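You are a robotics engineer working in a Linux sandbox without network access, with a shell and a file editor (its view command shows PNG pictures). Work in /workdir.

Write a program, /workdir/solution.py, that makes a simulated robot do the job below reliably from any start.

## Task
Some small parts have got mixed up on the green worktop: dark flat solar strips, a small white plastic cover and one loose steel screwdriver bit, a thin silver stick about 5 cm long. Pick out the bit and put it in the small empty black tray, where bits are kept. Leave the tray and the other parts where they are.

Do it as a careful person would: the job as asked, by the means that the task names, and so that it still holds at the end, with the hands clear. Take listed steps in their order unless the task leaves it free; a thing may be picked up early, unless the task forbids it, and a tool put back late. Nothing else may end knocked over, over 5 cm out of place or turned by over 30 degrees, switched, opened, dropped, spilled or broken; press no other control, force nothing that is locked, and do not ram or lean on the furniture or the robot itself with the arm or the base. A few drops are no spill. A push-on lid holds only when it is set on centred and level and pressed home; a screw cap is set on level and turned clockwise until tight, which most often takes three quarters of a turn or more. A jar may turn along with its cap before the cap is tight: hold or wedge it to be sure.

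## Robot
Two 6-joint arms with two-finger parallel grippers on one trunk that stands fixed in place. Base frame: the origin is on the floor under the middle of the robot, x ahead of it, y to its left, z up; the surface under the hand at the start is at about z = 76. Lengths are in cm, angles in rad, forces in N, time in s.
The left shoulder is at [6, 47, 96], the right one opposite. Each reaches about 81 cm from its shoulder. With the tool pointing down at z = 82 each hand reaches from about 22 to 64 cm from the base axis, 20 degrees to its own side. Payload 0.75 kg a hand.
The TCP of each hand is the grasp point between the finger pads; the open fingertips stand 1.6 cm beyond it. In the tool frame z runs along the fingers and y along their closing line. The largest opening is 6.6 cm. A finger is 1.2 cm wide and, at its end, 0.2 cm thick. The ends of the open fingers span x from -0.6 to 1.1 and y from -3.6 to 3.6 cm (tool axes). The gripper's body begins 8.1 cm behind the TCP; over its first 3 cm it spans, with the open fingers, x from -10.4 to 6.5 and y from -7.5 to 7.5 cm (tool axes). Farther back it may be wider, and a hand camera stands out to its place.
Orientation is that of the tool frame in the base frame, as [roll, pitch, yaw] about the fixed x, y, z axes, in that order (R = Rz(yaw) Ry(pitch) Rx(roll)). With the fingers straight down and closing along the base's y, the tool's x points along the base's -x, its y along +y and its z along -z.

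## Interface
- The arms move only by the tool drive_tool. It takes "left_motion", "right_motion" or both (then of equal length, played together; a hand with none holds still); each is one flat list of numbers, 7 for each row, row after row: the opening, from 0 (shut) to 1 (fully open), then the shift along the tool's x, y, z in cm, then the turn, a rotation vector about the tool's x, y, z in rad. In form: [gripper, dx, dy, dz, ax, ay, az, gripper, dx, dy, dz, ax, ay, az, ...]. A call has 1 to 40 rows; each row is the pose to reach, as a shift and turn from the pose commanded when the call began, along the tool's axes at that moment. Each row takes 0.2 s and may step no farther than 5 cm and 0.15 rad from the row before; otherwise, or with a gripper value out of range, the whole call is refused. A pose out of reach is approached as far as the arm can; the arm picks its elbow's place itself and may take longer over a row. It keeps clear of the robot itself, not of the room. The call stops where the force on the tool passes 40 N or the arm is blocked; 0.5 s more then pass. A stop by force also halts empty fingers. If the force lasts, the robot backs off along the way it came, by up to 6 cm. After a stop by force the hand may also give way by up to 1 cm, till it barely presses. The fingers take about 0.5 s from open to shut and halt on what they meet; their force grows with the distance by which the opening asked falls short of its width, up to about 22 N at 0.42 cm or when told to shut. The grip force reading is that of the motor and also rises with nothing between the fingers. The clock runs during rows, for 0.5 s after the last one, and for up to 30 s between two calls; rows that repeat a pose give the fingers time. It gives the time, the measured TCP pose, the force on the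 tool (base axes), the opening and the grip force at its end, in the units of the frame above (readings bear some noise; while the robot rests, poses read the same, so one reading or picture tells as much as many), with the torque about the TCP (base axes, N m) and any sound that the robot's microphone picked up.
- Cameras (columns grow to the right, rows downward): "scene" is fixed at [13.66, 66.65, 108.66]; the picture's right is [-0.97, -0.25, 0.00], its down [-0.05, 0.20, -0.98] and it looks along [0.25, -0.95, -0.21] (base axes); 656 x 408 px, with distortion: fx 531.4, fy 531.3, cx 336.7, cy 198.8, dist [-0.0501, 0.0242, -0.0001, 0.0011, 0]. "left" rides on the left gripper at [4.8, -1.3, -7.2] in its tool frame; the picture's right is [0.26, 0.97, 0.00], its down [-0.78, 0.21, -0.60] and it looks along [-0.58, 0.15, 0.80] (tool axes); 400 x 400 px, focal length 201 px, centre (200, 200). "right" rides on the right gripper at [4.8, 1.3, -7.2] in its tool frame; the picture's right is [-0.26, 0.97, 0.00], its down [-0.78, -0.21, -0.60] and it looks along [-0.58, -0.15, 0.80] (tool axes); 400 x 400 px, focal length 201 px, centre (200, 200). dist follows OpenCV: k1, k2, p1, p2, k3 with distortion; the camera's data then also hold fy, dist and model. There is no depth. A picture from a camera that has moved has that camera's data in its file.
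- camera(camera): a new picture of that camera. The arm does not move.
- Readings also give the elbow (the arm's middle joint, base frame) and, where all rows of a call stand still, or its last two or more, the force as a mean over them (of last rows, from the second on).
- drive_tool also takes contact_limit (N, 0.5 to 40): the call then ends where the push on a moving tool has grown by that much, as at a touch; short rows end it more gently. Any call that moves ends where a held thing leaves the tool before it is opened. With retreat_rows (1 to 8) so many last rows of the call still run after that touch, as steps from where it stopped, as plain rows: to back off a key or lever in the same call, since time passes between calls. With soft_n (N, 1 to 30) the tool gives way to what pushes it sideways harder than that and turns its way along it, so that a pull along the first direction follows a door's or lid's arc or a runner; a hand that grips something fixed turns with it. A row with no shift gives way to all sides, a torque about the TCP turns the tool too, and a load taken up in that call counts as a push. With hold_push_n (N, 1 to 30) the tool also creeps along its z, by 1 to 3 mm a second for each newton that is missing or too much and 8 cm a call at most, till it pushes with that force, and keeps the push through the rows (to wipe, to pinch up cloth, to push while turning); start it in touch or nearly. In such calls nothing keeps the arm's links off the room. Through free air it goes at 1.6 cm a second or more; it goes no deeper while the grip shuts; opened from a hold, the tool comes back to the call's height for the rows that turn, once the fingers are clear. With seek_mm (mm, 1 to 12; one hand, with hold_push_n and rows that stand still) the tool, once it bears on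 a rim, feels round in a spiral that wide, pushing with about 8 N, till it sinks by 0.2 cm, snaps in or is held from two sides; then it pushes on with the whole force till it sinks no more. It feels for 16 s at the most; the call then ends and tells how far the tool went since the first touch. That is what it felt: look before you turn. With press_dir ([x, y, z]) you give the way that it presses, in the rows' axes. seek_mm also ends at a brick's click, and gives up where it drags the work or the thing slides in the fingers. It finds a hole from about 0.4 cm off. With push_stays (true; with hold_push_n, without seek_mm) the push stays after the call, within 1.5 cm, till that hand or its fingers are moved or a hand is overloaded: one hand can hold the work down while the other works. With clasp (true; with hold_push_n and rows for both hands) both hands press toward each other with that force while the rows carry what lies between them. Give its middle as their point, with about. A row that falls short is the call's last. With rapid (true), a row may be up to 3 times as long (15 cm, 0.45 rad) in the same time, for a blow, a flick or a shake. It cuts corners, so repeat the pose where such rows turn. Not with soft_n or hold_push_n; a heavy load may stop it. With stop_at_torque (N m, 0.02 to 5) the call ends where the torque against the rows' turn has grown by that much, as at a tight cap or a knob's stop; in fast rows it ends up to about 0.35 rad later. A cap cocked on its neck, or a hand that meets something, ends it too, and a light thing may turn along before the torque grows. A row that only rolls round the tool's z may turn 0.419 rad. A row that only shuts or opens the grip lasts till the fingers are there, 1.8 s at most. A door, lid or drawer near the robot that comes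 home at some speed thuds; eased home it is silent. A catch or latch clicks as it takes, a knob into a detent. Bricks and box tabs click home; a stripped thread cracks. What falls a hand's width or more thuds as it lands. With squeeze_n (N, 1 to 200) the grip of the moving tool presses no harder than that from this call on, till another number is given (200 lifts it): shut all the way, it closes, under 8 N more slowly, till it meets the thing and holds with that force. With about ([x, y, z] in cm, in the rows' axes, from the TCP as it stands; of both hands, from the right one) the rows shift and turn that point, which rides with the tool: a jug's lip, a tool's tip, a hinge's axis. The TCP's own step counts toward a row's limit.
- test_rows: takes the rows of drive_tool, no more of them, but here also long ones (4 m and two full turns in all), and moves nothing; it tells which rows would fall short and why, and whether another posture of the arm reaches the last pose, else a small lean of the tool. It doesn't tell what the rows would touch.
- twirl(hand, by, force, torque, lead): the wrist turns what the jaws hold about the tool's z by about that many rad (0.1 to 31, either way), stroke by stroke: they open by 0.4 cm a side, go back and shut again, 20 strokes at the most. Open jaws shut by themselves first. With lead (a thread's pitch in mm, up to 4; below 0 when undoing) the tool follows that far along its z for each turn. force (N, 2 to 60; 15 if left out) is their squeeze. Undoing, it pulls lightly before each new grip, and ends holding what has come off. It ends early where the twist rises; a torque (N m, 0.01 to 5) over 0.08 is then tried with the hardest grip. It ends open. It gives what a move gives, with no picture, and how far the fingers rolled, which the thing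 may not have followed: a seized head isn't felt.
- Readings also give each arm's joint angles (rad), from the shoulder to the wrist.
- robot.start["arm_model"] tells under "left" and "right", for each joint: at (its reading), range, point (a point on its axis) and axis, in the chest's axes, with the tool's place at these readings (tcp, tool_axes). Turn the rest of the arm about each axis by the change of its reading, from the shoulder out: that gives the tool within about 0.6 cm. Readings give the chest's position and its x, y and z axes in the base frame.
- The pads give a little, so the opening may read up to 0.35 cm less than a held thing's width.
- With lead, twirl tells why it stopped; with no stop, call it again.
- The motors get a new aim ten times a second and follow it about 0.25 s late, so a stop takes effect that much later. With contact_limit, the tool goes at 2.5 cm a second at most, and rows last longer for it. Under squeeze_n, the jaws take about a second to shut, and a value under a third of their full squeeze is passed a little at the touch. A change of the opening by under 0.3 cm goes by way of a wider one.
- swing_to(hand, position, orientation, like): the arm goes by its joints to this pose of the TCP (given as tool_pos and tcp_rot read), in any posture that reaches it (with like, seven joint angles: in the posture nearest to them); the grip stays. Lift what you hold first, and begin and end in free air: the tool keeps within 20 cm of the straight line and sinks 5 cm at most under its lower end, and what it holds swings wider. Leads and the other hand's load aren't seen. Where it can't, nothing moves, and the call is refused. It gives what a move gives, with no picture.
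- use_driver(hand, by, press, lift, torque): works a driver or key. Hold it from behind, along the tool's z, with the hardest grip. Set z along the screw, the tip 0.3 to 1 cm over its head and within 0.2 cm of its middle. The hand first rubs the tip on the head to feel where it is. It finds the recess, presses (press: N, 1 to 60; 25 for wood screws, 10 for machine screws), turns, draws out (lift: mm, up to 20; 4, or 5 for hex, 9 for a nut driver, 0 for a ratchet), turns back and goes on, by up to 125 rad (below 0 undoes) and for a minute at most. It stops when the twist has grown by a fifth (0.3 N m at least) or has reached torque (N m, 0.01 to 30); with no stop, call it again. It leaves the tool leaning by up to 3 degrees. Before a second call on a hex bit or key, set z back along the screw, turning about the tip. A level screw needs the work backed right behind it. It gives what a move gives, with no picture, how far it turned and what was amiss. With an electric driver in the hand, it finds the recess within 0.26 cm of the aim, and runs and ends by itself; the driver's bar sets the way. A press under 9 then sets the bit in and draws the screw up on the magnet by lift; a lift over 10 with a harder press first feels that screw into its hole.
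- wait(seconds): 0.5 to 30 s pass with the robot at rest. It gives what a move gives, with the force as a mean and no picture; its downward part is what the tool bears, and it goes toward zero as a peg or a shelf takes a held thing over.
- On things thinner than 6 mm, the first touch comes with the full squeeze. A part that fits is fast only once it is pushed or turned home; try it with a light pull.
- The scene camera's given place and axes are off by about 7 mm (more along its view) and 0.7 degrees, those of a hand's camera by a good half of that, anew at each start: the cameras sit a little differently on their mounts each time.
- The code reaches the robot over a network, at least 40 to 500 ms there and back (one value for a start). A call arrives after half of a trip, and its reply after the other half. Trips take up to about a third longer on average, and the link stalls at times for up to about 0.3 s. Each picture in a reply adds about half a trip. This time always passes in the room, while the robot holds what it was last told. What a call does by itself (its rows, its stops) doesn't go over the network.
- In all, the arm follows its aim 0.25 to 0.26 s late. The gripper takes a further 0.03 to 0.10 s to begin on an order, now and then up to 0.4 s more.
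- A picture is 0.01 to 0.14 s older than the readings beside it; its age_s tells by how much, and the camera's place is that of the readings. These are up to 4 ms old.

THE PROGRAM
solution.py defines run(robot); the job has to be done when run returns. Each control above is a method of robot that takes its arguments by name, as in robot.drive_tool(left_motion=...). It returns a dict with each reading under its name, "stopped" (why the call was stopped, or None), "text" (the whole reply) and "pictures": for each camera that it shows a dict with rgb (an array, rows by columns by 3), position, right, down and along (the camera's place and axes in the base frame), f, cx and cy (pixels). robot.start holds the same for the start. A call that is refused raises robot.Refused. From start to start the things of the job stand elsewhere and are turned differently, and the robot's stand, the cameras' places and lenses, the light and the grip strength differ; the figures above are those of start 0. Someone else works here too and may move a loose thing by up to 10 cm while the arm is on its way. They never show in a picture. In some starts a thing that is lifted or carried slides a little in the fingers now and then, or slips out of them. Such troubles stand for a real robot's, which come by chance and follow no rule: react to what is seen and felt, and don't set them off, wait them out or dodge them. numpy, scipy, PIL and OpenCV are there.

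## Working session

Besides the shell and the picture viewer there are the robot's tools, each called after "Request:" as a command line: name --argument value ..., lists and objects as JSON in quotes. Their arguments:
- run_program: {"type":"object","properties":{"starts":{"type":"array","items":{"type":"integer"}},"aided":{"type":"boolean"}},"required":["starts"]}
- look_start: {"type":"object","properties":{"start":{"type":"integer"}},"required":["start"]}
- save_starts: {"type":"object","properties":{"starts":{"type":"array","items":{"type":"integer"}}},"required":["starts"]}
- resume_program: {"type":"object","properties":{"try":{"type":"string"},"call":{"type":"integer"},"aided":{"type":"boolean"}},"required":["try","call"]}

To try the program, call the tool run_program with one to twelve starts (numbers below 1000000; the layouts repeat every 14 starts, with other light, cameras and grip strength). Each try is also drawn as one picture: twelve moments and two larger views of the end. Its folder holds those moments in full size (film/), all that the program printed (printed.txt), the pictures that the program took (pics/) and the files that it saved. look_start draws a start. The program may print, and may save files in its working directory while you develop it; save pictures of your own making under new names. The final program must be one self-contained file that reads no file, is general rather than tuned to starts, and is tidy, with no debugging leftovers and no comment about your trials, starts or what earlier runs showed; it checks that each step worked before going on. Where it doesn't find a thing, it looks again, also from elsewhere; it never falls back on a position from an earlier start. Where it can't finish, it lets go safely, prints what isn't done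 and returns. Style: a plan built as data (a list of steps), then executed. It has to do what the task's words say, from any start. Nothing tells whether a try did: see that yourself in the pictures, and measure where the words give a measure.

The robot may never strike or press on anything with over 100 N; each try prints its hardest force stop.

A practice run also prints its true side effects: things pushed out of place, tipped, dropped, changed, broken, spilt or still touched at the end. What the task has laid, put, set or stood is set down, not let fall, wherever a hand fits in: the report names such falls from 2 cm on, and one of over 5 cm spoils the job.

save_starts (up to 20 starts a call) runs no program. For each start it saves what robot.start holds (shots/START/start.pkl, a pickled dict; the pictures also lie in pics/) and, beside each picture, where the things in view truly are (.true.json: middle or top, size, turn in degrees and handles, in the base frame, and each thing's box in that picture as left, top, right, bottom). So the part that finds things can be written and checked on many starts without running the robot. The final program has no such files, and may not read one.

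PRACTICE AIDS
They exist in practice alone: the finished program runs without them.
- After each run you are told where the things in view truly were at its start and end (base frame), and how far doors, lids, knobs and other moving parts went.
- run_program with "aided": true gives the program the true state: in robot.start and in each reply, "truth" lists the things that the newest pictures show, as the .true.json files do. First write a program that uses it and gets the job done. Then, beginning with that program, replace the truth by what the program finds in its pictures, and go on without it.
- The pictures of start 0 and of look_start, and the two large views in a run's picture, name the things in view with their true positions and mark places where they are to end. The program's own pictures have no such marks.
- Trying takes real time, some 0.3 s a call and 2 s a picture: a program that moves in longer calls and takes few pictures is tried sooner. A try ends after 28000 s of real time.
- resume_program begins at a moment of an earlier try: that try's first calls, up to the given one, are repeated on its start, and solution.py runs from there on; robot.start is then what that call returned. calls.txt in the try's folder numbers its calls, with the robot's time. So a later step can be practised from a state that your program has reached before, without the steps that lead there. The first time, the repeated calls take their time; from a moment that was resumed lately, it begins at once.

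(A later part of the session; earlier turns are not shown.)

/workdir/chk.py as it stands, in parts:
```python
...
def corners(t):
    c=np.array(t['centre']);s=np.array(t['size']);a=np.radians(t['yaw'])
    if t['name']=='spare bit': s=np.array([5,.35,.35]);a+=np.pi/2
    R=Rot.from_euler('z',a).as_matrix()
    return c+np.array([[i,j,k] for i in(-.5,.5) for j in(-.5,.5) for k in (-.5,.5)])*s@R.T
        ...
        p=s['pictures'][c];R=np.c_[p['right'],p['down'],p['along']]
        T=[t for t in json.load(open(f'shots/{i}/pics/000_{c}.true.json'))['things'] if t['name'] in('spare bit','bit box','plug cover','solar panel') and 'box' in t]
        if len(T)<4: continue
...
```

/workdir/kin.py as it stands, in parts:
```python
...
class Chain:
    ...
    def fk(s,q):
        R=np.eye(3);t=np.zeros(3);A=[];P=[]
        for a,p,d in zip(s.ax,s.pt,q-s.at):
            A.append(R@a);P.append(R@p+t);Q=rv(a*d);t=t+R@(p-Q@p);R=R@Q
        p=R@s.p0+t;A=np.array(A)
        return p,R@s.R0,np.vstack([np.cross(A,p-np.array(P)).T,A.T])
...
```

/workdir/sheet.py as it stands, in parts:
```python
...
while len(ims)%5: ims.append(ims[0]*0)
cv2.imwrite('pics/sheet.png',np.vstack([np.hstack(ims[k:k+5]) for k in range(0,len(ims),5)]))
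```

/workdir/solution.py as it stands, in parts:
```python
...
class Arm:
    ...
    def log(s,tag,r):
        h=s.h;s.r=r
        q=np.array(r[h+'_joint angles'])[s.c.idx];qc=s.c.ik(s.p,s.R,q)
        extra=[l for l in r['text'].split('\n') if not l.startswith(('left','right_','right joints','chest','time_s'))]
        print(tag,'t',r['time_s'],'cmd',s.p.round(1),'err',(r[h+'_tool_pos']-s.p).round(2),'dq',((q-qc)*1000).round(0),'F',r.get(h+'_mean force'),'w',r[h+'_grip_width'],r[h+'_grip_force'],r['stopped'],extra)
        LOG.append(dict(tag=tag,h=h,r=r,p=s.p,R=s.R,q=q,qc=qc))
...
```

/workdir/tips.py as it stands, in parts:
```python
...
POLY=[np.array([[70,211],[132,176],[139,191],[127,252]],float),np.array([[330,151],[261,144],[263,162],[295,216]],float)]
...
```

```bash
cd /workdir; cat > tips2.py <<'E'
import pickle,sys,cv2,numpy as np
from scipy.ndimage import map_coordinates
from scipy.optimize import least_squares
from scipy.sparse import lil_matrix
from tips import POLY
np.set_printoptions(suppress=True,precision=2)
R=np.array([[-.256,.967,0],[0,0,0],[-.577,-.152,.803]]);R[0]/=np.linalg.norm(R[0]);R[2]/=np.linalg.norm(R[2]);R[1]=np.cross(R[2],R[0]);c0=np.array([4.8,1.3,-7.2])
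def pr(P,c): q=(P-c[...,None,:])@R.T;return q[...,:2]/q[...,2:]*201.2+199.5
def prep(rgb,flip):
    G=cv2.GaussianBlur(rgb[...,1].astype(np.float32),(0,0),.8)
    if flip:G=G[:,::-1]
    t=np.percentile(G[60:170,150:250],50);return np.minimum(G,t)/t
def samples(V):
    S=[];T=[];I=[]
    for sg in(-1,1):
        W=V*[1,sg,1]
        for k,m in enumerate((24,4,24)):
            t=np.linspace(.05,.95,m)[:,None];S+=list(W[k]+t*(W[k+1]-W[k]));T+=[(W[k+1]-W[k])*-sg]*m;I+=[(sg,k)]*m
    return np.array(S),np.array(T),I
def normals(S,T,c):
    d=pr(S+.01*T,c)-pr(S,c);d/=np.linalg.norm(d,axis=-1,keepdims=True);return np.stack([d[...,1],-d[...,0]],-1)
def fit(G,V):
    S,T,I=samples(V);c=c0.copy();f=lambda w:map_coordinates(G,[w[...,1],w[...,0]],order=1)
    for rad,n,gap in((1.2,13,4),(.24,7,2),(.08,7,1.5)):
        o=np.linspace(-rad,rad,n);C=c+np.stack(np.meshgrid(o,o,o),-1).reshape(-1,3)
        u=pr(S,C);N=normals(S,T,C);sc=(f(u+gap*N)-f(u-gap*N)).mean(1);c=C[sc.argmax()]
    u=pr(S,c);N=normals(S,T,c);o=np.arange(-5,5.1,.2);q=u[:,None]+o[None,:,None]*N[:,None]
    e=f(q+N[:,None])-f(q-N[:,None]);return c,sc.max(),q[np.arange(len(S)),e.argmax(1)],e.max(1)>.2
if __name__=='__main__':
    Gs=[prep(pickle.load(open(f'shots/{i}/start.pkl','rb'))['pictures'][h]['rgb'],h=='left') for i in range(60) for h in('left','right')]
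    V=np.array([[1.7,3.9,-1.5],[.8,3.3,1.6],[-.2,3.3,1.6],[-1.,3.3,-1.5]])
    for k in (0,1,2,3):
        pass
    for it in range(6):
        if it==0:
            for k in range(4):
                if k in (1,2): V[k]=least_squares(lambda x:np.r_[pr(np.array([x*[1,-1,1]]),c0)[0]-POLY[0][k],pr(x[None],c0)[0]-POLY[1][k]-[1,-2]],V[k]).x
                else:
                    def g(x):
                        r=[]
                        for j,sg in enumerate((-1,1)):
                            u=pr(np.array([[x[0],x[1]*sg,-1.5]]),c0)[0];a=POLY[j][1 if k==0 else 2];d=POLY[j][k]-a;r.append((d[0]*(u-a)[1]-d[1]*(u-a)[0])/np.linalg.norm(d))
                        return r
                    V[k,:2]=least_squares(g,V[k,:2]).x
            print(V)
        F=[fit(G,V) for G in Gs];C=np.array([f[0] for f in F]);U=np.array([f[2] for f in F]);W=np.array([f[3] for f in F])
        def unpack(x): return np.array([[x[0],x[1],-1.5],x[2:5],x[5:8],[x[8],x[9],-1.5]])
        def res(x):
            S,T,I=samples(unpack(x));c=x[10:].reshape(-1,3)
            return np.r_[(((pr(S,c)-U)*normals(S,T,c)).sum(-1)*W).ravel(),((c-c0)/.5).ravel(),(c-c0).mean(0)*100]
        x=np.r_[V[0,:2],V[1],V[2],V[3,:2],C.ravel()]
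        o=least_squares(res,x,loss='soft_l1',max_nfev=8);V=unpack(o.x);C=o.x[10:].reshape(-1,3)
        print(it,V.round(2).tolist(),(C-c0).std(0),np.abs(C-c0).max(0),np.median(np.abs(o.fun[:U.size//2][W.ravel()])),min(f[1] for f in F))
    ims=[]
    for i in np.argsort([f[1] for f in F])[:12]:
        im=cv2.cvtColor((Gs[i]*255).astype(np.uint8),cv2.COLOR_GRAY2BGR)
        for u in pr(samples(V)[0],F[i][0]): im[int(round(u[1]))%400,int(round(u[0]))%400]=(0,0,255)
        ims.append(im[100:300])
    cv2.imwrite('pics/zoom.png',np.vstack([np.hstack(ims[k:k+4]) for k in(0,4,8)]))
E
OMP_NUM_THREADS=2 python3 tips2.py
```

```text
[[ 1.39  4.62 -1.5 ]
 [ 0.94  3.12  1.34]
 [ 0.09  3.12  1.26]
 [-1.31  3.63 -1.5 ]]
0 [[1.33, 4.92, -1.5], [0.74, 3.34, 1.71], [-0.18, 3.25, 1.48], [-1.25, 3.56, -1.5]] [0.32 0.24 0.37] [0.87 0.74 0.97] 0.2810414940690387 0.27895275
1 [[1.58, 4.86, -1.5], [1.01, 3.31, 1.61], [0.09, 3.23, 1.4], [-0.94, 3.53, -1.5]] [0.32 0.24 0.37] [1.1  0.75 0.93] 0.27857599682171297 0.29381925
2 [[1.38, 4.9, -1.5], [0.8, 3.32, 1.67], [-0.13, 3.24, 1.45], [-1.17, 3.54, -1.5]] [0.32 0.24 0.37] [0.9  0.76 0.96] 0.2805320489150467 0.2955454
3 [[1.39, 4.88, -1.5], [0.81, 3.32, 1.65], [-0.11, 3.23, 1.43], [-1.15, 3.53, -1.5]] [0.32 0.24 0.37] [0.91 0.75 0.96] 0.2798555643736226 0.29466924
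4 [[1.39, 4.88, -1.5], [0.81, 3.32, 1.65], [-0.11, 3.23, 1.43], [-1.15, 3.53, -1.5]] [0.32 0.24 0.37] [0.91 0.75 0.96] 0.28069945104383426 0.29429528
5 [[1.39, 4.88, -1.5], [0.81, 3.32, 1.65], [-0.11, 3.23, 1.43], [-1.15, 3.53, -1.5]] [0.32 0.24 0.37] [0.91 0.75 0.96] 0.2811551745614053 0.29425818
```

View /workdir/pics/zoom.png

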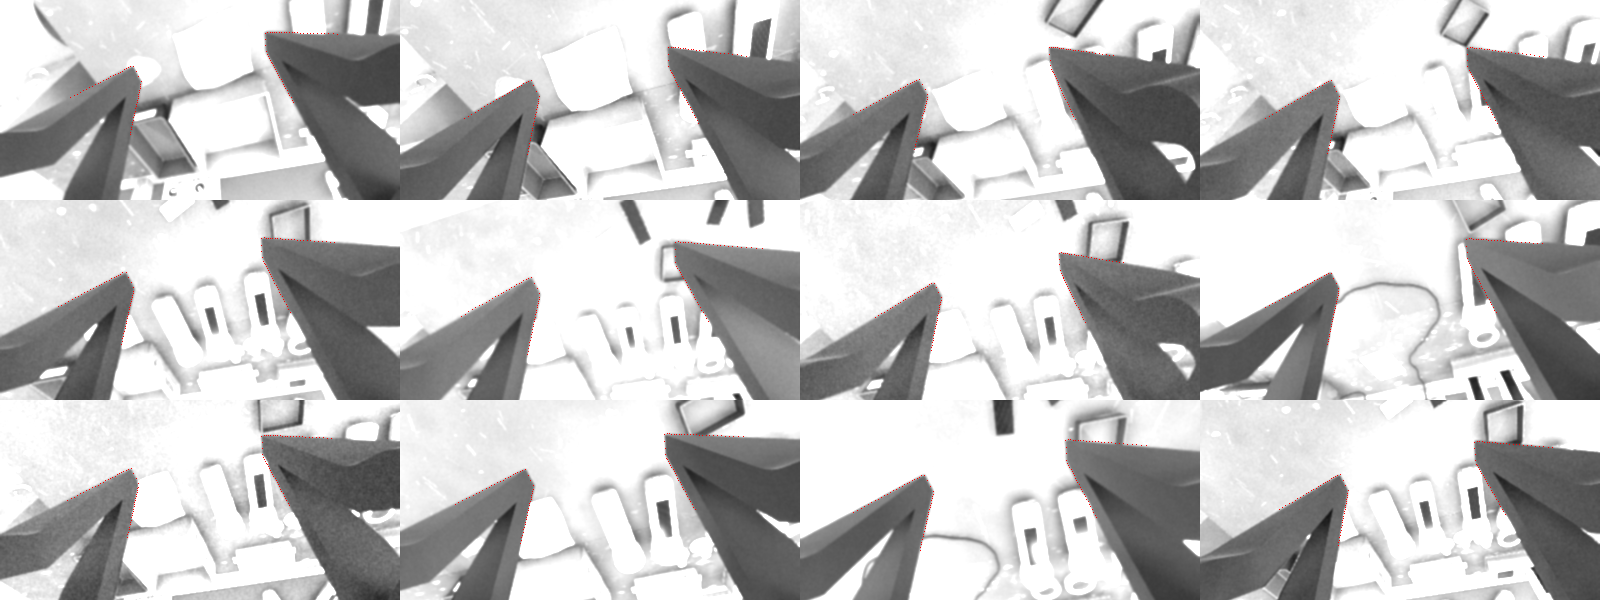

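```bash
cd /workdir; python3 - <<'E'
import pickle,numpy as np
from kin import *
np.set_printoptions(suppress=True,precision=2,linewidth=150)
for s in (1,2,3):
    st=pickle.load(open(f'shots/{s}/start.pkl','rb'));L=pickle.load(open(f'runs/003_start{s}/log.pkl','rb'));print(s)
    for e in L:
        if 'pic' in e: continue
        h=e['h'];c=Chain(st,h);r=e['r'];p,R,J=c.fk(e['q'])
        F=np.array(r.get(h+'_mean force',r[h+'_ft_force']));T=np.array(r[h+'_torque'])
        F1=np.array(r[h+'_ft_force'])
        print(e['tag'].ljust(7),J.T@np.r_[F/100,T],(J.T@np.r_[F1/100,T])[1:3],((e['q']-e['qc'])*1e3).round(0),(p-r[h+'_tool_pos']))
E
```

```text
1
park    [ 0.18  0.01 -3.89 -0.3  -2.21  0.01] [ 0.01 -3.89] [-3. 31. -1.  7.  5. -5.] [-0.04 -0.02 -0.05]
survey  [-1.18  1.5   5.56  0.3   3.88  0.02] [1.5  5.56] [-2.  1. 14.  5.  9. -0.] [-0.01 -0.03  0.1 ]
88      [-0.6   1.71  5.77 -0.04  4.07 -0.12] [1.52 5.9 ] [-2.  6. 13. -3.  1.  2.] [-0.03  0.04 -0.09]
83      [-0.35 -2.7  -2.15 -0.16 -0.38  0.01] [-3.09 -2.33] [-2.  6. -6.  2.  8.  1.] [-0.   -0.02  0.01]
y+      [ 0.67 -1.19 -4.26  0.09 -2.57  0.04] [-1.29 -4.72] [ 3. 35. -1.  2.  3.  6.] [-0.02 -0.03 -0.  ]
y-      [-0.88  1.75  5.21  0.09  3.18  0.03] [1.53 5.41] [-4.  6. 13.  1. -0.  1.] [-0.01  0.    0.04]
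x+      [-0.27  1.68  5.72  0.18  3.64  0.  ] [1.86 5.99] [ 3.  4. 15. -2. -2.  7.] [-0.   -0.    0.02]
x-      [-0.12 -2.2  -3.27 -0.28 -1.48 -0.05] [-1.32 -2.53] [-4. 20. -1.  1.  3. -1.] [ 0.03 -0.01 -0.01]
79      [-0.21 -2.94 -2.13 -0.13 -0.36  0.03] [-1.83 -0.42] [-2.  4.  1.  2.  6.  1.] [-0.06 -0.01 -0.  ]
78      [-0.28 -2.93 -1.95 -0.15 -0.19  0.02] [-2.78 -1.8 ] [-2.  4. -1. -0.  6.  2.] [ 0.01 -0.03  0.05]
77.5    [ 0.08 -5.31 -3.   -0.18  0.04 -0.02] [-5.58 -3.11] [-2. -2. -2. -1.  9.  0.] [ 0.05 -0.03  0.09]
77      [-0.15 -6.2  -0.83 -0.12  2.05  0.02] [-6.25 -0.68] [ -2. -12.  -3.   0.  18.   0.] [ 0.05 -0.02  0.09]
76.5    [-0.2  -8.37 -0.57 -0.14  3.12  0.02] [-8.61 -0.4 ] [ -0. -21.  -3.   0.  26.  -2.] [ 0.   -0.07  0.09]
76      [  0.01 -12.36  -3.64  -0.32   2.51  -0.  ] [-12.81  -3.74] [ -0. -31.  -1.  -3.  34.  -1.] [0.03 0.01 0.05]
75.6    [  0.26 -12.9   -1.15  -0.13   4.6   -0.02] [-13.09  -1.24] [ -0. -39.  -1.  -2.  39.  -2.] [ 0.04 -0.    0.08]
shut    [  0.2  -14.93  -2.89  -0.41   2.81  -0.  ] [-3.41 -5.26] [  5. -35.  -6.  -7.  25.  -0.] [-0.02 -0.02 -0.01]
lift    [ 0.14  4.12  2.1   0.14 -0.27 -0.03] [4.38 2.13] [  3.   2. -11. -10.  47.  -2.] [ 0.    0.03 -0.04]
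carry   [ 0.27  2.65  6.41  0.03  4.76 -0.01] [2.69 6.68] [  4. -36. -16. -10.  46.   7.] [ 0.04 -0.01 -0.02]
80      [ 0.34 -3.38 -2.42  0.01 -0.54  0.02] [-3.7  -2.67] [  4. -44. -17. -10.  48.   7.] [-0.    0.03 -0.02]
79      [ 0.46 -3.3  -2.42  0.06 -0.58 -0.02] [-3.33 -2.44] [  4. -45. -13. -10.  45.   7.] [-0.03  0.02 -0.04]
78      [ 0.63 -3.32 -2.47  0.11 -0.61 -0.01] [-3.26 -2.5 ] [  3. -50.  -7. -10.  42.   6.] [ 0.01  0.   -0.06]
77.5    [ 0.58 -2.7  -1.55  0.09 -0.1  -0.04] [-1.95 -0.55] [  3. -49.  -8. -10.  42.   6.] [ 0.02 -0.03  0.04]
77      [ 0.26 -2.9  -1.61  0.08 -0.1   0.04] [-2.4  -0.73] [  3. -49.  -5. -10.  40.   6.] [-0.02 -0.05  0.03]
76.5    [ 0.48 -2.1  -0.55  0.06  0.57 -0.03] [-2.44 -0.83] [  3. -49.  -5. -10.  42.   6.] [-0.04 -0.04 -0.02]
76      [ 0.39 -2.44 -0.96  0.11  0.36  0.02] [-2.45 -0.59] [  3. -49.  -4. -10.  41.   6.] [-0.06 -0.03 -0.05]
open    [ 0.01 -2.08 -3.42  0.08 -2.05  0.02] [-1.87 -3.35] [  3. -49.  -4. -10.  36.   6.] [-0.04 -0.03  0.03]
up      [ 0.29  4.42  2.21  0.02 -0.22 -0.01] [4.57 2.59] [  1.  12. -26.  -6.  52.   2.] [-0.01  0.03  0.  ]
wide    [ 1.42  0.18 -4.49 -0.12 -4.25  0.03] [ 0.87 -3.39] [ -1.  14. -39.   6.  53. -22.] [ 0.03 -0.03 -0.07]
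2
park    [ 0.37 -0.38 -4.5  -0.23 -2.4   0.06] [-0.38 -4.5 ] [ 3. 31. -8.  5.  8.  1.] [-0.   -0.   -0.03]
survey  [ 0.28 -2.84 -2.11 -0.12 -0.16  0.  ] [-2.84 -2.11] [ 5.  4. -2.  3. 11.  2.] [-0.03 -0.04 -0.06]
88      [-0.43  2.4   6.47  0.11  4.38 -0.02] [1.75 6.19] [ 1.  4. 17. -2.  0.  3.] [-0.   -0.03  0.04]
83      [ 0.14 -3.07 -2.63 -0.09 -0.68 -0.02] [-3.61 -2.9 ] [ 1.  8. -7.  4.  8. -6.] [-0.01 -0.04  0.  ]
y+      [-0.84  2.34  6.56  0.06  4.39 -0.04] [2.61 6.98] [-2.  9.  7.  3. -0. -5.] [-0.01 -0.01 -0.  ]
y-      [ 0.66 -1.73 -5.11  0.07 -3.31  0.09] [-1.28 -5.21] [ 1. 41. -7.  4.  6.  1.] [ 0.03 -0.01  0.01]
x+      [-0.25  2.97  5.35  0.22  3.04  0.06] [2.71 5.59] [ 1. 20. 12.  1. -5.  3.] [ 0.02 -0.01 -0.  ]
x-      [ 0.18 -1.68 -5.57 -0.18 -3.69 -0.03] [-1.16 -5.35] [-3. 41. -0.  4.  3. -4.] [-0.01 -0.05 -0.07]
79      [-0.05 -3.49 -2.87 -0.08 -0.73  0.03] [-3.28 -2.51] [-3.  2.  7.  4. -2. -4.] [ 0.02 -0.05 -0.01]
78      [-0.24 -4.21 -3.04 -0.13 -0.51  0.08] [-4.53 -2.96] [-3.  3.  5.  3. -1. -4.] [ 0.02 -0.05 -0.04]
77.5    [-0.16 -7.31 -4.36 -0.27 -0.24  0.05] [-7.66 -4.35] [-1. -6.  4. -0.  6. -2.] [ 0.01 -0.   -0.01]
77      [ 0.04 -9.09 -3.94 -0.18  0.87  0.04] [-9.2 -3.8] [ -1. -15.   6.   1.  14.  -3.] [-0.02 -0.06 -0.07]
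76.5    [-0.18 -8.98 -0.18 -0.14  3.86  0.  ] [-9.37  0.05] [ -1. -25.   3.   2.  21.  -5.] [ 0.04 -0.   -0.02]
76      [  0.18 -12.14  -2.05  -0.13   3.79  -0.02] [-13.77  -3.53] [  1. -34.   3.   2.  29.  -6.] [-0.02  0.02 -0.02]
75.6    [  0.49 -14.66  -3.38  -0.12   3.76   0.  ] [-14.67  -3.36] [  1. -42.   6.   0.  35.  -4.] [-0.03 -0.07 -0.07]
shut    [  0.46 -16.75  -4.6   -0.22   2.9    0.04] [-0.99 -2.01] [  1. -44.   9.  -2.  33.  -2.] [-0.03 -0.06 -0.07]
lift    [-0.18  4.48  2.31  0.05 -0.2  -0.05] [3.97 1.45] [  1.  -1. -12.  -7.  50.  -1.] [ 0.01 -0.02  0.03]
carry   [ 0.05  3.07  7.2  -0.1   5.33 -0.07] [3.72 7.6 ] [ -0. -40. -12.  -1.  43.  -5.] [ 0.   -0.01 -0.01]
80      [-0.1  -3.42 -2.89 -0.17 -0.91 -0.07] [-3.3  -2.78] [ -0. -52. -10.  -1.  41.  -4.] [ 0.01 -0.01  0.01]
79      [ 0.09 -3.54 -2.81 -0.08 -0.77 -0.05] [-3.52 -2.89] [ -0. -53.  -7.  -1.  40.  -4.] [-0.   -0.03  0.03]
78      [ 0.09 -3.59 -2.92 -0.1  -0.83 -0.07] [-3.58 -2.97] [ -0. -55.  -1.  -1.  39.  -4.] [-0.02 -0.03 -0.04]
77.5    [ 0.14 -3.55 -2.96 -0.09 -0.91 -0.08] [-3.2 -2.8] [ -0. -56.   2.  -1.  35.  -4.] [-0.   -0.03 -0.04]
77      [ 0.44 -3.48 -2.83 -0.03 -0.82 -0.1 ] [-4.08 -3.1 ] [ -0. -60.   8.  -1.  33.  -4.] [-0.01 -0.05 -0.02]
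76.5    [ 0.14 -1.11  0.78 -0.04  1.39 -0.07] [-0.82  1.05] [ -0. -57.   8.  -1.  37.  -4.] [-0.01 -0.01 -0.01]
76      [ 0.44  0.3   3.31  0.06  3.1  -0.03] [0.36 3.42] [ -0. -54.   6.  -1.  39.  -4.] [0.01 0.   0.  ]
open    [ 0.17 -1.6  -0.18  0.04  0.73  0.04] [-2.04 -0.85] [ -0. -54.   8.  -1.  34.  -4.] [-0.01  0.    0.  ]
up      [-0.13  4.49  2.63 -0.02  0.07  0.02] [4.63 2.6 ] [-0.  2. -5. -1. 37. -4.] [-0.01 -0.    0.01]
wide    [ 1.39 -0.09 -5.43 -0.17 -4.52  0.07] [ 1.   -4.03] [ -0.   3. -34.  18.  50. -21.] [-0.07  0.03 -0.02]
3
park    [ 1.09 -0.29 -4.15  0.23 -2.33  0.07] [-0.29 -4.15] [-1. 27. -1. 10.  2. -5.] [ 0.02 -0.02  0.02]
survey  [-0.8   1.5   5.51  0.39  3.91  0.  ] [1.5  5.51] [-5. -0. 20. 10.  3. -7.] [ 0.02 -0.02  0.06]
88      [ 0.1   1.14  4.77  0.21  3.47 -0.01] [1.6  5.32] [ 6.  4. 19. -4. -2.  6.] [ 0.   -0.03  0.02]
83      [ 0.22 -2.73 -2.38  0.02 -0.44  0.02] [-3.06 -2.53] [ 6.  7. -1. -0.  4. -1.] [-0.05 -0.04  0.03]
y+      [ 0.49 -1.28 -4.1   0.11 -2.25  0.1 ] [-1.22 -4.14] [ 4. 31. -1. -1.  5.  4.] [0.02 0.02 0.03]
y-      [-0.64  1.56  4.91 -0.01  2.87 -0.04] [1.08 4.05] [-1.  7. 16. -2. -5. -3.] [-0.02 -0.04  0.03]
x+      [-0.2   1.79  5.79  0.22  3.42  0.02] [2.03 5.92] [ 3.  5. 16. -2. -4.  2.] [ 0.01  0.03 -0.  ]
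x-      [ 0.   -1.82 -3.78 -0.23 -1.86 -0.04] [-1.49 -3.86] [-3. 24. -3.  1.  6. -5.] [ 0.   -0.02  0.02]
79      [-0.04 -2.92 -2.6  -0.08 -0.56  0.04] [-3.04 -2.58] [-3.  6. -1.  2.  5. -5.] [ 0.03  0.03 -0.03]
78      [-0.27 -3.72 -2.75 -0.13 -0.46  0.02] [-4.48 -3.01] [-1.  5. -1.  2.  5. -4.] [-0.04 -0.05 -0.01]
77.5    [-0.04 -6.36 -2.8  -0.06  0.46 -0.03] [-7.05 -3.17] [-1. -5. -2.  2. 13. -4.] [-0.   -0.04  0.01]
77      [-0.1  -9.16 -3.42 -0.14  1.08 -0.08] [-10.25  -4.65] [ -1. -14.  -1.   1.  20.  -6.] [ 0.02  0.02 -0.04]
76.5    [  0.07 -12.03  -3.85  -0.11   1.87  -0.04] [-12.44  -3.91] [ -1. -24.  -1.   2.  28.  -8.] [ 0.04 -0.   -0.03]
76      [  0.09 -14.9   -4.81  -0.19   2.27  -0.06] [-14.63  -4.66] [ -0. -34.   1.   0.  36.  -8.] [ 0.01  0.01 -0.07]
75.6    [  0.16 -17.58  -5.93  -0.44   1.51  -0.03] [0.47 1.36] [ -1. -44.   1.   3.  46. -15.] [ 0.03 -0.01 -0.  ]
shut    [ 0.17 -1.01 -1.42 -0.15 -0.5  -0.02] [-0.37 -0.7 ] [ -1. -44.   1.   4.  41. -15.] [-0.04 -0.02  0.  ]
lift    [-0.34  4.03  2.64  0.04  0.11  0.04] [4.28 2.93] [ -3.  -6. -11.   1.  48.  -9.] [0.04 0.04 0.02]
carry   [ 0.03  2.26  6.09 -0.08  3.96 -0.01] [2.65 6.55] [  2. -43. -11.  -3.  48.  -1.] [0.06 0.01 0.03]
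80      [ 0.28 -3.23 -2.69  0.03 -0.58 -0.03] [-2.84 -2.78] [  2. -47. -18.  -3.  54.  -1.] [ 0.04  0.02 -0.03]
79      [ 0.38 -3.16 -2.64  0.07 -0.56  0.01] [-3.02 -2.54] [  2. -48. -15.  -3.  53.  -1.] [-0.    0.03 -0.03]
78      [ 0.3  -2.61 -1.65  0.08 -0.    0.02] [-2.64 -1.35] [  2. -46. -16.  -3.  55.  -1.] [-0.03  0.05 -0.04]
77.5    [ 0.21 -2.6  -1.84 -0.03 -0.18 -0.04] [-3.03 -2.22] [  2. -48. -15.  -3.  53.  -1.] [0.01 0.02 0.03]
77      [ 0.32 -3.25 -2.76  0.04 -0.68 -0.02] [-2.5 -2. ] [  2. -50. -13.  -3.  54.  -1.] [-0.02  0.03 -0.05]
76.5    [ 0.13 -2.38 -1.29 -0.06  0.17 -0.04] [-1.87 -0.89] [  2. -49. -14.  -3.  53.  -1.] [ 0.02 -0.01  0.06]
76      [ 0.25 -2.72 -1.99 -0.01 -0.32 -0.04] [-2.54 -1.17] [  2. -51.  -9.  -3.  51.  -1.] [-0.02  0.04 -0.05]
open    [0.05 1.1  2.06 0.06 1.08 0.01] [1.47 2.35] [  2. -51. -11.  -3.  51.  -1.] [0.02 0.   0.02]
up      [0.23 3.97 2.49 0.   0.02 0.01] [4.09 2.66] [ -0.   5. -23.   1.  48.  -4.] [0.04 0.04 0.04]
wide    [ 0.87 -0.04 -5.12 -0.33 -3.33  0.05] [ 0.27 -5.11] [ -3.  -9. -28.  24.  53. -36.] [-0.   -0.04  0.04]
```

```bash
mkdir -p /workdir/src; cd /workdir; cat > src/a_head.py <<'E'
"""Pick the loose screwdriver bit off the worktop and set it down in the black tray.

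Lengths are in cm, angles in rad. The hand cameras do all the finding. The arm's
readings are only roughly true, so every target is measured again from close by,
relative to the fingers, and every height is finally taken by a light touch.
"""
from dataclasses import dataclass
from itertools import product

import cv2
import numpy as np
from scipy.ndimage import map_coordinates, uniform_filter1d
from scipy.optimize import least_squares
from scipy.spatial.transform import Rotation

# The things
TABLE_Z = 76.0
WORK_AREA = ((20.0, 60.0), (-34.0, 34.0))
BIT_LENGTH, BIT_RADIUS = 5.0, 0.17
TRAY_SIZE = np.array([7.5, 6.0])
TRAY_HEIGHT, TRAY_WALL, TRAY_FLOOR = 2.2, 0.3, 0.4
TRAY_INSIDE = TRAY_SIZE - 2 * TRAY_WALL

# The hand, in tool axes. A finger's y counts outward from its pad.
SIDES = {"left": 1, "right": -1}
FULL_OPENING = 6.6
CAMERA_PLACE = np.array([4.8, 1.3, -7.2])
CAMERA_RIGHT = np.array([-0.256, 0.967, 0.0])
CAMERA_ALONG = np.array([-0.577, -0.152, 0.803])
GRIP_POINT = np.array([0.4, 0.0, 1.43])
FINGER_END = np.array([[0.8, 0.0, 1.6], [-0.2, 0.0, 1.6]])
FINGER_TAPER = np.array([[0.19, 0.45, -1.0], [-0.33, 0.45, -1.0]])
FINGER_OUTLINE = np.array([[1.39, 1.58, -1.5], [0.81, 0.02, 1.65],
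                           [-0.11, -0.07, 1.43], [-1.15, 0.23, -1.5]])
FINGER_HULLS = (
    np.array([[0.85, 0, 1.65], [-0.2, 0, 1.65], [1.75, 2.6, -3.4], [-2.2, 0.3, -5.0], [2.0, 0.2, -5.0]]),
    np.array([[2.35, 0, -3.3], [2.35, 2.0, -3.3], [2.9, 0, -4.4], [2.9, 2.2, -4.4],
              [2.0, 2.4, -6.5], [-1.0, 0, -7.0], [-2.2, 0.2, -5.0]]),
)
BODY_CORNERS = np.array([[x, y, -8.1] for x in (-10.4, 6.5) for y in (-7.5, 7.5)])
WRIST = np.array([0.0, 0.0, -20.0])

# The arm: distance from shoulder to wrist, and the lag of its six soft joints
EASY_REACH, LOOK_REACH, MAX_REACH = 54.5, 56.0, 57.5
JOINT_SAG = np.array([0, 24, 5, 0, 2, 0]) / 1000
JOINT_PLAY = np.array([3, 19, 11, 3, 4, 4]) / 1000

# Heights of the fingertips over the worktop, and openings
LOOK_HEIGHT, CARRY_HEIGHT, LAST_HEIGHT = 9.0, 3.9, 0.9
PICK_OPENINGS, RELEASE_OPENING = (2.6, 2.0, 1.4), 1.1
HELD_WIDTH = (0.08, 0.7)
MAX_SETBACKS = 14


class Setback(Exception):
    """A step's check failed; the plan goes on from the step named by `resume`."""

    def __init__(self, reason, resume="survey"):
        super().__init__(reason)
        self.resume = resume


@dataclass
class Thing:
    """Where a thing was seen: its middle, the heading of its long side, and how clearly."""
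    xy: np.ndarray
    yaw: float
    score: float
    length: float = 0.0
    base_z: float = TABLE_Z

    def local(self, points):
        return (np.asarray(points) - self.xy) @ plane_turn(self.yaw)

    def ends(self):
        return self.xy + np.outer([-0.5, 0.5], self.length * heading(self.yaw))


def heading(yaw):
    return np.array([np.cos(yaw), np.sin(yaw)])


def plane_turn(yaw):
    return np.array([heading(yaw), heading(yaw + np.pi / 2)]).T


def line_angle(angle):
    """The same undirected line's angle, between -90 and 90 degrees."""
    return (angle + np.pi / 2) % np.pi - np.pi / 2


def unit(vectors):
    return vectors / np.linalg.norm(vectors, axis=-1, keepdims=True)


def both_fingers(points, opening):
    return [(points + [0, opening / 2, 0]) * [1, side, 1] for side in (-1, 1)]


def sample(image, pixels, outside=0.0):
    return map_coordinates(image, [pixels[..., 1], pixels[..., 0]], order=1, cval=outside)


E
cat > src/b_vision.py <<'E'
# ---------------------------------------------------------------- seeing

class Mount:
    """How a camera sits on its hand; refined from where the fingers show in its pictures."""

    def __init__(self, side):
        mirror = np.array([1, -SIDES[side], 1])
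        right, along = unit(CAMERA_RIGHT * mirror * mirror[1]), unit(CAMERA_ALONG * mirror)
        self.axes = np.column_stack([right, np.cross(along, right), along])
        self.given = CAMERA_PLACE * mirror
        self.place = self.given

    def project(self, points, picture, place=None):
        seen = (points - (self.place if place is None else place)) @ self.axes
        return seen[..., :2] / seen[..., 2:] * picture["f"] + [picture["cx"] - 0.5, picture["cy"] - 0.5]

    def calibrate(self, pictures):
        """Fit the camera's place to the outline of the wide open fingers."""
        light = np.max([cv2.GaussianBlur(p["rgb"][..., 1].astype(np.float32), (0, 0), 0.8)
                        for p in pictures], axis=0)
        level = np.median(light[60:170, 150:250])
        light = np.minimum(light / level, 1)
        points, tangents = [], []
        for turn, outline in zip((1, -1), both_fingers(FINGER_OUTLINE, FULL_OPENING)):
            for a, b, count in zip(outline, outline[1:], (24, 4, 24)):
                points += list(a + np.linspace(0.05, 0.95, count)[:, None] * (b - a))
                tangents += [turn * (b - a)] * count
        points, tangents, best = np.array(points), np.array(tangents), self.given
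        for span, count, gap in ((1.4, 15, 4.0), (0.24, 7, 2.0), (0.08, 7, 1.5)):
            places = best + np.array(list(product(np.linspace(-span, span, count), repeat=3)))[:, None]
            pixels = self.project(points, pictures[0], places)
            along = unit(self.project(points + 0.01 * tangents, pictures[0], places) - pixels)
            outward = gap * along[..., ::-1] * [1, -1]
            contrast = (sample(light, pixels + outward) - sample(light, pixels - outward)).mean(axis=1)
            best = places[contrast.argmax(), 0]
        if contrast.max() > 0.15:
            self.place = best

    def clear_of_fingers(self, picture, opening):
        clear = np.ones(picture["rgb"].shape[:2], np.uint8)
        for hull in FINGER_HULLS:
            for points in both_fingers(hull, opening):
                pixels = np.round(self.project(points, picture)).astype(np.int32)
                cv2.fillConvexPoly(clear, cv2.convexHull(pixels), 0)
        return cv2.erode(clear, np.ones((5, 5), np.uint8)).astype(np.float32)


class View:
    """One picture of a hand camera, with its pose and the colour maps drawn from it."""

    def __init__(self, picture, mount, opening):
        self.axes = np.column_stack([picture["right"], picture["down"], picture["along"]])
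        self.tool_rot = self.axes @ mount.axes.T
        self.tool_pos = picture["position"] - self.tool_rot @ mount.given
        self.place = self.tool_pos + self.tool_rot @ mount.place
        self.grip = self.tool_pos + self.tool_rot @ GRIP_POINT
        self.lens = np.array([[picture["f"], 0, picture["cx"] - 0.5],
                              [0, picture["f"], picture["cy"] - 0.5], [0, 0, 1]])
        self.clear = mount.clear_of_fingers(picture, opening)

        rgb = picture["rgb"].astype(np.float32)
        red, green, blue = cv2.split(cv2.GaussianBlur(rgb, (0, 0), 1.0))
        tint = (green - (red + blue) / 2) / (green + 10)
        worktop = (self.clear > 0) & (tint > 0.1) & (tint < 0.4) & (green < 170)
        level, worktop_tint = 85.0, 0.22
        if worktop.sum() > 500:
            level, worktop_tint = np.median(green[worktop]), np.median(tint[worktop])
        self.red = cv2.GaussianBlur(rgb[..., 0], (0, 0), 0.6) / level
        self.bright = np.maximum(np.maximum(red, green), blue) / level
        self.green = np.clip((tint / worktop_tint - 0.1) / 0.55, 0, 1)
        navy = np.clip(((blue - green) / (blue + 10) - 0.12) / 0.12, 0, 1)
        self.grey = (1 - self.green) * (1 - navy) * np.clip((1.9 - self.bright) / 0.4, 0, 1)

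    def project(self, points):
        seen = (points - self.place) @ self.axes @ self.lens.T
        return seen[..., :2] / np.maximum(seen[..., 2:], 1e-3)

    def on_plane(self, xy, z):
        return self.project(np.concatenate([xy, np.full(xy.shape[:-1] + (1,), z)], axis=-1))

    def top_view(self, images, grid, z):
        """The images resampled at a grid of places on a level plane."""
        pixels = np.clip(self.on_plane(grid, z), -10, 1e4).astype(np.float32)
        return [cv2.remap(image, pixels, None, cv2.INTER_LINEAR) for image in images]


def plane_grid(middle, yaw, half_length, half_width, step):
    """Places on a turned rectangle; columns run along its heading."""
    along, across = (step * np.arange(-round(h / step), round(h / step) + 1) for h in (half_length, half_width))
    return middle + along[None, :, None] * heading(yaw) + across[:, None, None] * heading(yaw + np.pi / 2)


def search_window(near, radius):
    """Middle and half sizes of the square round `near`, or of the whole work area."""
    if near is None:
        return np.mean(WORK_AREA, axis=1), np.ptp(WORK_AREA, axis=1) / 2
    return np.asarray(near), np.array([radius, radius])


def ridge(image, gap):
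    """How much brighter each row is than the rows `gap` away on both sides."""
    return image - np.maximum(np.roll(image, gap, axis=0), np.roll(image, -gap, axis=0))


def bright_run(profile, seed, threshold, bridge):
    """First and last index of the stretch over `threshold` round `seed`; short gaps are bridged."""
    lit = np.flatnonzero(profile > threshold)
    if not len(lit):
        return seed, seed
    runs = np.split(lit, np.flatnonzero(np.diff(lit) > bridge) + 1)
    run = min(runs, key=lambda r: np.abs(r - seed).min())
    return run[0], run[-1]


def find_bit(view, near=None, radius=12.0, base_z=TABLE_Z):
    """The clearest bright thin line of the bit's length, or None."""
    z, step = base_z + BIT_RADIUS, 0.125
    middle, half = search_window(near, radius)
    candidates = []
    for yaw in np.arange(0, np.pi, np.pi / 30):
        turn = np.abs(plane_turn(yaw))
        grid = plane_grid(middle, yaw, *(half @ turn + 4), step)
        red, bright, clear = view.top_view((view.red, view.bright, view.clear), grid, z)
        line = np.clip(ridge(red, 5), -0.2, 1.0) * clear
        beside_glare = np.maximum(np.roll(bright, 7, axis=0), np.roll(bright, -7, axis=0)) > 1.7
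        line[beside_glare] = 0
        halves = cv2.blur(line, (17, 1))
        beyond = cv2.blur(np.maximum(line, 0), (9, 1))
        score = (np.minimum(np.roll(halves, 9, axis=1), np.roll(halves, -9, axis=1))
                 - np.maximum(np.roll(beyond, 31, axis=1), np.roll(beyond, -31, axis=1)))
        score[(np.abs(grid - middle) > half).any(axis=-1)] = 0
        best = np.unravel_index(score.argmax(), score.shape)
        candidates.append(Thing(grid[best], yaw, float(score[best])))
    for rough in sorted(candidates, key=lambda c: -c.score)[:6]:
        bit = measure_bit(view, rough, base_z) if rough.score > 0.1 else None
        if bit:
            return bit
    return None


def measure_bit(view, rough, base_z):
    """Fit the axis and the ends of a line; None unless it is silver and as long as the bit."""
    xy, yaw, step = rough.xy, rough.yaw, 0.05
    for _ in range(2):
        grid = plane_grid(xy, yaw, 4.5, 1.0, step)
        red, green, clear = view.top_view((view.red, view.green, view.clear), grid, base_z + BIT_RADIUS)
        line = np.maximum(ridge(red, 11) * clear, 0)[13:-13]
        profile = uniform_filter1d(line.max(axis=0), 3)
        seed = len(profile) // 2
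        contrast = np.median(profile[seed - 40:seed + 40])
        first, last = bright_run(profile, seed, max(0.3 * contrast, 0.1), 10)
        if last - first < 40:
            return None
        weights = np.maximum(line - 0.5 * line.max(axis=0), 0)[:, first:last + 1] + 1e-9
        places = grid[13:-13, first:last + 1]
        spine = (places * weights[..., None]).sum(axis=0) / weights.sum(axis=0)[:, None]
        dx, dy, x, y = cv2.fitLine(spine.astype(np.float32), cv2.DIST_HUBER, 0.05, 0.01, 0.01).ravel()
        yaw = line_angle(np.arctan2(dy, dx))
        span = (spine - [x, y]) @ heading(yaw)
        xy = np.array([x, y]) + heading(yaw) * (span.max() + span.min()) / 2
    length = float(np.ptp(span))
    greenness = np.average(green[13:-13, first:last + 1], weights=weights)
    if not 0.72 < length / BIT_LENGTH < 1.3 or (greenness > 0.75 and contrast < 0.6):
        return None
    return Thing(xy, yaw, rough.score, length, base_z)


def find_tray(view, near=None, radius=14.0):
    """The best dark grey box of the tray's size, or None."""
    step, z = 0.25, TABLE_Z + TRAY_HEIGHT
    middle, half = search_window(near, radius)
    inner, outline, outer = (tuple(int(n) // 2 * 2 + 1 for n in (TRAY_SIZE + grow) / step)
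                             for grow in (-0.5, 1.0, 3.5))
    evidence = (2 * view.grey - 1) * view.clear
    candidates = []
    for yaw in np.arange(0, np.pi, np.pi / 24):
        grid = plane_grid(middle, yaw, *(half @ np.abs(plane_turn(yaw)) + 6), step)
        (top,) = view.top_view((evidence,), grid, z)
        inside, covered, wide = (cv2.boxFilter(top, -1, size, normalize=False) for size in (inner, outline, outer))
        score = 0.6 * inside / np.prod(inner) - 0.4 * (wide - covered) / (np.prod(outer) - np.prod(outline))
        score[(np.abs(grid - middle) > half).any(axis=-1) | (inside < 0.25 * np.prod(inner))] = 0
        best = np.unravel_index(score.argmax(), score.shape)
        candidates.append(Thing(grid[best], yaw, float(score[best])))
    candidates.sort(key=lambda c: -c.score)
    rough = [c for c in candidates[:3] if c.score > 0.3]
    rough += [Thing(c.xy, c.yaw + np.pi / 2, c.score) for c in rough[:1]]
    fits = [tray for tray in (measure_tray(view, c) for c in rough) if tray]
    return max(fits, key=lambda tray: tray.score, default=None)


def tray_points(local, pose):
    """Points of the tray's own frame in the base frame; pose is x, y, yaw and its foot's z."""
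    return np.concatenate([local[..., :2] @ plane_turn(pose[2]).T + pose[:2], local[..., 2:] + pose[3]], axis=-1)


def tray_silhouette(view, pose):
    """Points along the tray's outline in this view (tray frame), with outward picture normals."""
    corners = np.array(list(product((-0.5, 0.5), (-0.5, 0.5), (0, 1)))) * [*TRAY_SIZE, TRAY_HEIGHT]
    pixels = view.project(tray_points(corners, pose))
    hull = cv2.convexHull(pixels.astype(np.float32), returnPoints=False).ravel()
    points, normals = [], []
    for a, b in zip(hull, np.roll(hull, -1)):
        if corners[a, 2] == corners[b, 2]:
            normal = unit(pixels[b] - pixels[a])[::-1] * [1, -1]
            normal *= np.sign(normal @ (pixels[a] - pixels.mean(axis=0)))
            points += list(corners[a] + np.linspace(0.1, 0.9, 20)[:, None] * (corners[b] - corners[a]))
            normals += [normal] * 20
    return np.array(points), np.array(normals)


def measure_tray(view, rough):
    """Fit the tray's outline to the edges between grey and green; None if they do not match."""
    pose = np.array([*rough.xy, rough.yaw, TABLE_Z])
    scale = view.lens[0, 0] / np.linalg.norm(np.append(rough.xy, TABLE_Z + TRAY_HEIGHT) - view.place)
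    for reach in np.maximum(scale * np.array([1.3, 0.9, 0.5, 0.3, 0.2]), 3):
        points, normals = tray_silhouette(view, pose)
        pixels = view.project(tray_points(points, pose))
        trail = pixels[:, None] + np.arange(-reach, reach, 0.25)[:, None] * normals[:, None]
        outside, inside = trail + 1.5 * normals[:, None], trail - 1.5 * normals[:, None]
        edge = ((sample(view.green, outside) - sample(view.green, inside))
                * sample(view.clear, outside) * sample(view.clear, inside))
        found = edge.max(axis=1) > 0.35
        if found.sum() < 20:
            return None
        edges = trail[np.arange(len(trail)), edge.argmax(axis=1)][found]

        def misfit(trial):
            apart = ((view.project(tray_points(points[found], trial)) - edges) * normals[found]).sum(axis=1)
            return np.append(apart, (trial[:2] - rough.xy) / 3)

        def with_height(trial):
            return np.append(misfit(trial), [(trial[3] - TABLE_Z) / 0.7] * 4)

        pose = least_squares(with_height, pose, loss="cauchy", f_scale=max(1.0, reach / 4)).x
    matched = np.abs(misfit(pose)[:-2]) < max(1.5, 0.13 * scale)
    visible = (sample(view.clear, pixels) > 0.5).sum()
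    spread = np.linalg.svd(normals[found][matched], compute_uv=False) if matched.sum() > 2 else [0]
    floor = plane_grid(pose[:2], pose[2], *(TRAY_INSIDE / 2), 0.25)
    grey, clear = view.top_view((view.grey, view.clear), floor, pose[3] + TRAY_HEIGHT)
    filled = (grey * clear).sum() / max(clear.sum(), 1)
    if matched.sum() < max(24, 0.55 * visible) or spread[-1] < 2 or filled < 0.7 or abs(pose[3] - TABLE_Z) > 2.5:
        return None
    return Thing(pose[:2], line_angle(pose[2]), filled * matched.sum() / len(points), TRAY_SIZE[0], pose[3])


def held_bit_offset(view, axis):
    """How far the held bit's middle lies from the grip point along `axis` (tool axes), or None.

    `axis` points away from the camera; the end on the camera's side is the one in sight.
    """
    step, out = 0.04, np.arange(0.7, 5.6, 0.04)
    across = np.arange(-0.72, 0.73, step)
    points = GRIP_POINT - out[None, :, None] * axis + across[:, None, None] * [0, 1, 0]
    pixels = view.project(view.tool_pos + points @ view.tool_rot.T)
    line = ridge(sample(view.red, pixels), 8) + 0.3 * ridge(1 - sample(view.green, pixels), 8)
    profile = uniform_filter1d(line[12:-12].max(axis=0), 3)
    first, last = bright_run(profile, 10, 0.14, 8)
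    if out[first] > 1.5 or last - first < 8 or out[last] > BIT_LENGTH + 0.3:
        return None
    return BIT_LENGTH / 2 - out[last]


E
cat src/a_head.py src/b_vision.py > vis.py
cat > testvis.py <<'E'
import pickle,json,numpy as np,sys,cv2,time
from vis import *
np.set_printoptions(suppress=True,precision=2,linewidth=150)
def draw(p,v,bit,tray,tag):
    im=(255*(p['rgb']/255.)**.7).astype(np.uint8)[...,::-1].copy()
    cs,_=cv2.findContours((v.clear<.5).astype(np.uint8),cv2.RETR_LIST,cv2.CHAIN_APPROX_NONE);cv2.drawContours(im,cs,-1,(255,128,0),1)
    if bit:
        for u in v.on_plane(bit.ends(),bit.base_z+.17): cv2.circle(im,tuple(np.round(u).astype(int)),3,(0,0,255),1)
    if tray:
        pose=np.r_[tray.xy,tray.yaw,tray.base_z]
        for u in v.project(tray_points(tray_silhouette(v,pose)[0],pose)): cv2.circle(im,tuple(np.round(u).astype(int)),0,(0,255,255),1)
    cv2.putText(im,tag,(5,390),0,.6,(0,255,255),2);return im
def sheet(ims,name,n=5):
    while len(ims)%n: ims.append(ims[0]*0)
    cv2.imwrite(name,np.vstack([np.hstack(ims[k:k+n]) for k in range(0,len(ims),n)]))
def cmp(t,T,off):
    if not t: return 'none'
    if not T: return f'UNLISTED {t.xy} {t.score:.2f}'
    e=t.xy-T['centre'][:2]
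    return f"{'BAD ' if np.hypot(*e)>4 else ''}{e} {np.degrees(line_angle(t.yaw-np.radians(T['yaw']+off))):.0f}d s{t.score:.2f} L{t.length:.1f} z{t.base_z-76:.1f}"
if __name__=='__main__':
    ims=[]
    for i in range(int(sys.argv[1]),int(sys.argv[2])):
        s=pickle.load(open(f'shots/{i}/start.pkl','rb'));T={}
        for c in('scene','left','right'): T.update({t['name']:t for t in json.load(open(f'shots/{i}/pics/000_{c}.true.json'))['things']})
        for h in('left','right'):
            t0=time.time();p=s['pictures'][h];m=Mount(h);m.calibrate([p]);v=View(p,m,6.6);t1=time.time();b=find_bit(v);t2=time.time();t=find_tray(v)
            print(i,h,m.place-m.given,'| bit',cmp(b,T['spare bit'],90),'| tray',cmp(t,T['bit box'],0),'|',np.diff([t0,t1,t2,time.time()]))
            ims.append(draw(p,v,b,t,f'{i}{h}'))
    sheet(ims[:20],'pics/sheet.png')
E
python3 testvis.py 0 14
```

```text
0 left [ 0.25 -0.4  -0.63] | bit [0.02 2.02] 2d s0.88 L5.2 z0.0 | tray none | [0.11 1.21 0.21]
0 right [ 0.17  0.12 -0.37] | bit [ 0.25 -1.37] 5d s1.00 L4.7 z0.0 | tray [-2.65 -2.8 ] -85d s0.47 L7.5 z2.2 | [0.07 0.96 0.25]
1 left [ 0.35 -0.4  -0.72] | bit [-0.8   0.69] 1d s1.00 L5.1 z0.0 | tray [0.07 0.06] 2d s0.63 L7.5 z-1.7 | [0.07 0.95 0.25]
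1 right [ 0.   -0.31  0.57] | bit BAD [ 19.16 -12.8 ] 89d s0.67 L4.2 z0.0 | tray [1.66 0.47] 4d s0.74 L7.5 z-1.3 | [0.07 1.02 0.31]
2 left [-0.4   0.09  0.33] | bit [-0.17  0.88] -2d s0.98 L5.2 z0.0 | tray none | [0.08 1.04 0.19]
2 right [ 0.15  0.11 -0.28] | bit [ 0.67 -0.73] -0d s0.53 L5.1 z0.0 | tray [ 2.64 -0.09] 7d s0.80 L7.5 z-2.3 | [0.06 1.   0.28]
3 left [0.35 0.08 0.25] | bit [-0.77 -0.  ] -0d s1.00 L5.2 z0.0 | tray [ 0.68 -0.45] -1d s0.71 L7.5 z-2.5 | [0.07 0.98 0.26]
3 right [-0.4  -0.4   0.23] | bit [-0.61 -1.06] 4d s0.99 L5.1 z0.0 | tray none | [0.07 1.02 0.22]
4 left [-0.23  0.17 -0.31] | bit [1.77 1.1 ] -2d s1.00 L5.2 z0.0 | tray none | [0.07 0.98 0.27]
4 right [ 0.29 -0.28  0.01] | bit [ 0.47 -1.35] -2d s0.90 L4.9 z0.0 | tray [ 0.11 -2.77] 89d s0.32 L7.5 z-0.0 | [0.07 1.   0.26]
5 left [0.03 0.2  0.24] | bit [-0.33 -1.26] -2d s0.99 L5.3 z0.0 | tray none | [0.07 1.05 0.2 ]
5 right [-0.37 -0.28  0.27] | bit [0.77 1.47] 0d s0.98 L5.2 z0.0 | tray none | [0.07 1.04 0.28]
6 left [-0.25 -0.17 -0.17] | bit BAD [15.89 14.12] 87d s0.58 L4.1 z0.0 | tray BAD [-3.49  2.68] 85d s0.42 L7.5 z1.6 | [0.07 0.96 0.29]
6 right [ 0.2   0.17 -0.2 ] | bit [ 0.35 -1.76] 3d s0.90 L5.0 z0.0 | tray [ 1.29 -0.58] 2d s0.62 L7.5 z-1.5 | [0.07 1.08 0.28]
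7 left [ 0.35 -0.23  0.08] | bit none | tray [-0.81 -0.07] -4d s0.94 L7.5 z-1.5 | [0.07 1.07 0.27]
7 right [-0.12  0.08 -0.24] | bit [ 0.55 -0.27] -0d s0.99 L5.1 z0.0 | tray none | [0.08 1.07 0.25]
8 left [ 0.29  0.12 -0.12] | bit [2.09 1.22] -8d s0.99 L5.0 z0.0 | tray [-1.75  1.29] 80d s0.46 L7.5 z2.0 | [0.07 1.03 0.28]
8 right [ 0.08 -0.03  0.32] | bit BAD [22.43 -7.69] 6d s0.26 L6.3 z0.0 | tray [-1.53  1.72] 4d s0.67 L7.5 z-1.5 | [0.07 0.98 0.26]
9 left [ 0.07 -0.15 -0.64] | bit [-0.65 -0.1 ] -1d s1.00 L5.2 z0.0 | tray [ 0.01 -1.5 ] -2d s0.84 L7.5 z-2.1 | [0.07 1.01 0.29]
9 right [-0.23  0.05 -0.4 ] | bit [-0.8   0.48] 3d s0.97 L4.8 z0.0 | tray [0.2  1.53] 2d s0.89 L7.5 z-2.1 | [0.07 1.08 0.27]
10 left [ 0.05 -0.17  0.19] | bit [-1.26 -0.39] 3d s0.96 L5.2 z0.0 | tray [-0.   -0.62] 3d s0.51 L7.5 z-2.4 | [0.06 1.07 0.27]
10 right [0.17 0.2  0.07] | bit [ 0.07 -0.46] 1d s0.97 L5.1 z0.0 | tray none | [0.08 1.04 0.26]
11 left [0.4  0.43 0.15] | bit [-0.89 -1.04] -3d s0.98 L5.3 z0.0 | tray none | [0.06 1.03 0.3 ]
11 right [-0.32 -0.35  0.07] | bit [-0.55  0.68] 3d s1.00 L5.2 z0.0 | tray none | [0.07 1.11 0.2 ]
12 left [ 0.12  0.11 -0.48] | bit [-0.53  0.91] -2d s0.94 L5.1 z0.0 | tray none | [0.07 1.04 0.2 ]
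12 right [-0.03 -0.15  0.2 ] | bit [-1.25  0.57] -0d s0.84 L4.3 z0.0 | tray none | [0.07 1.06 0.21]
13 left [-0.17  0.08 -0.08] | bit [0.  0.6] -2d s0.98 L5.2 z0.0 | tray none | [0.07 1.06 0.24]
13 right [-0.25 -0.05  0.56] | bit [-1.33 -0.3 ] -0d s0.71 L3.6 z0.0 | tray none | [0.07 1.05 0.23]
```

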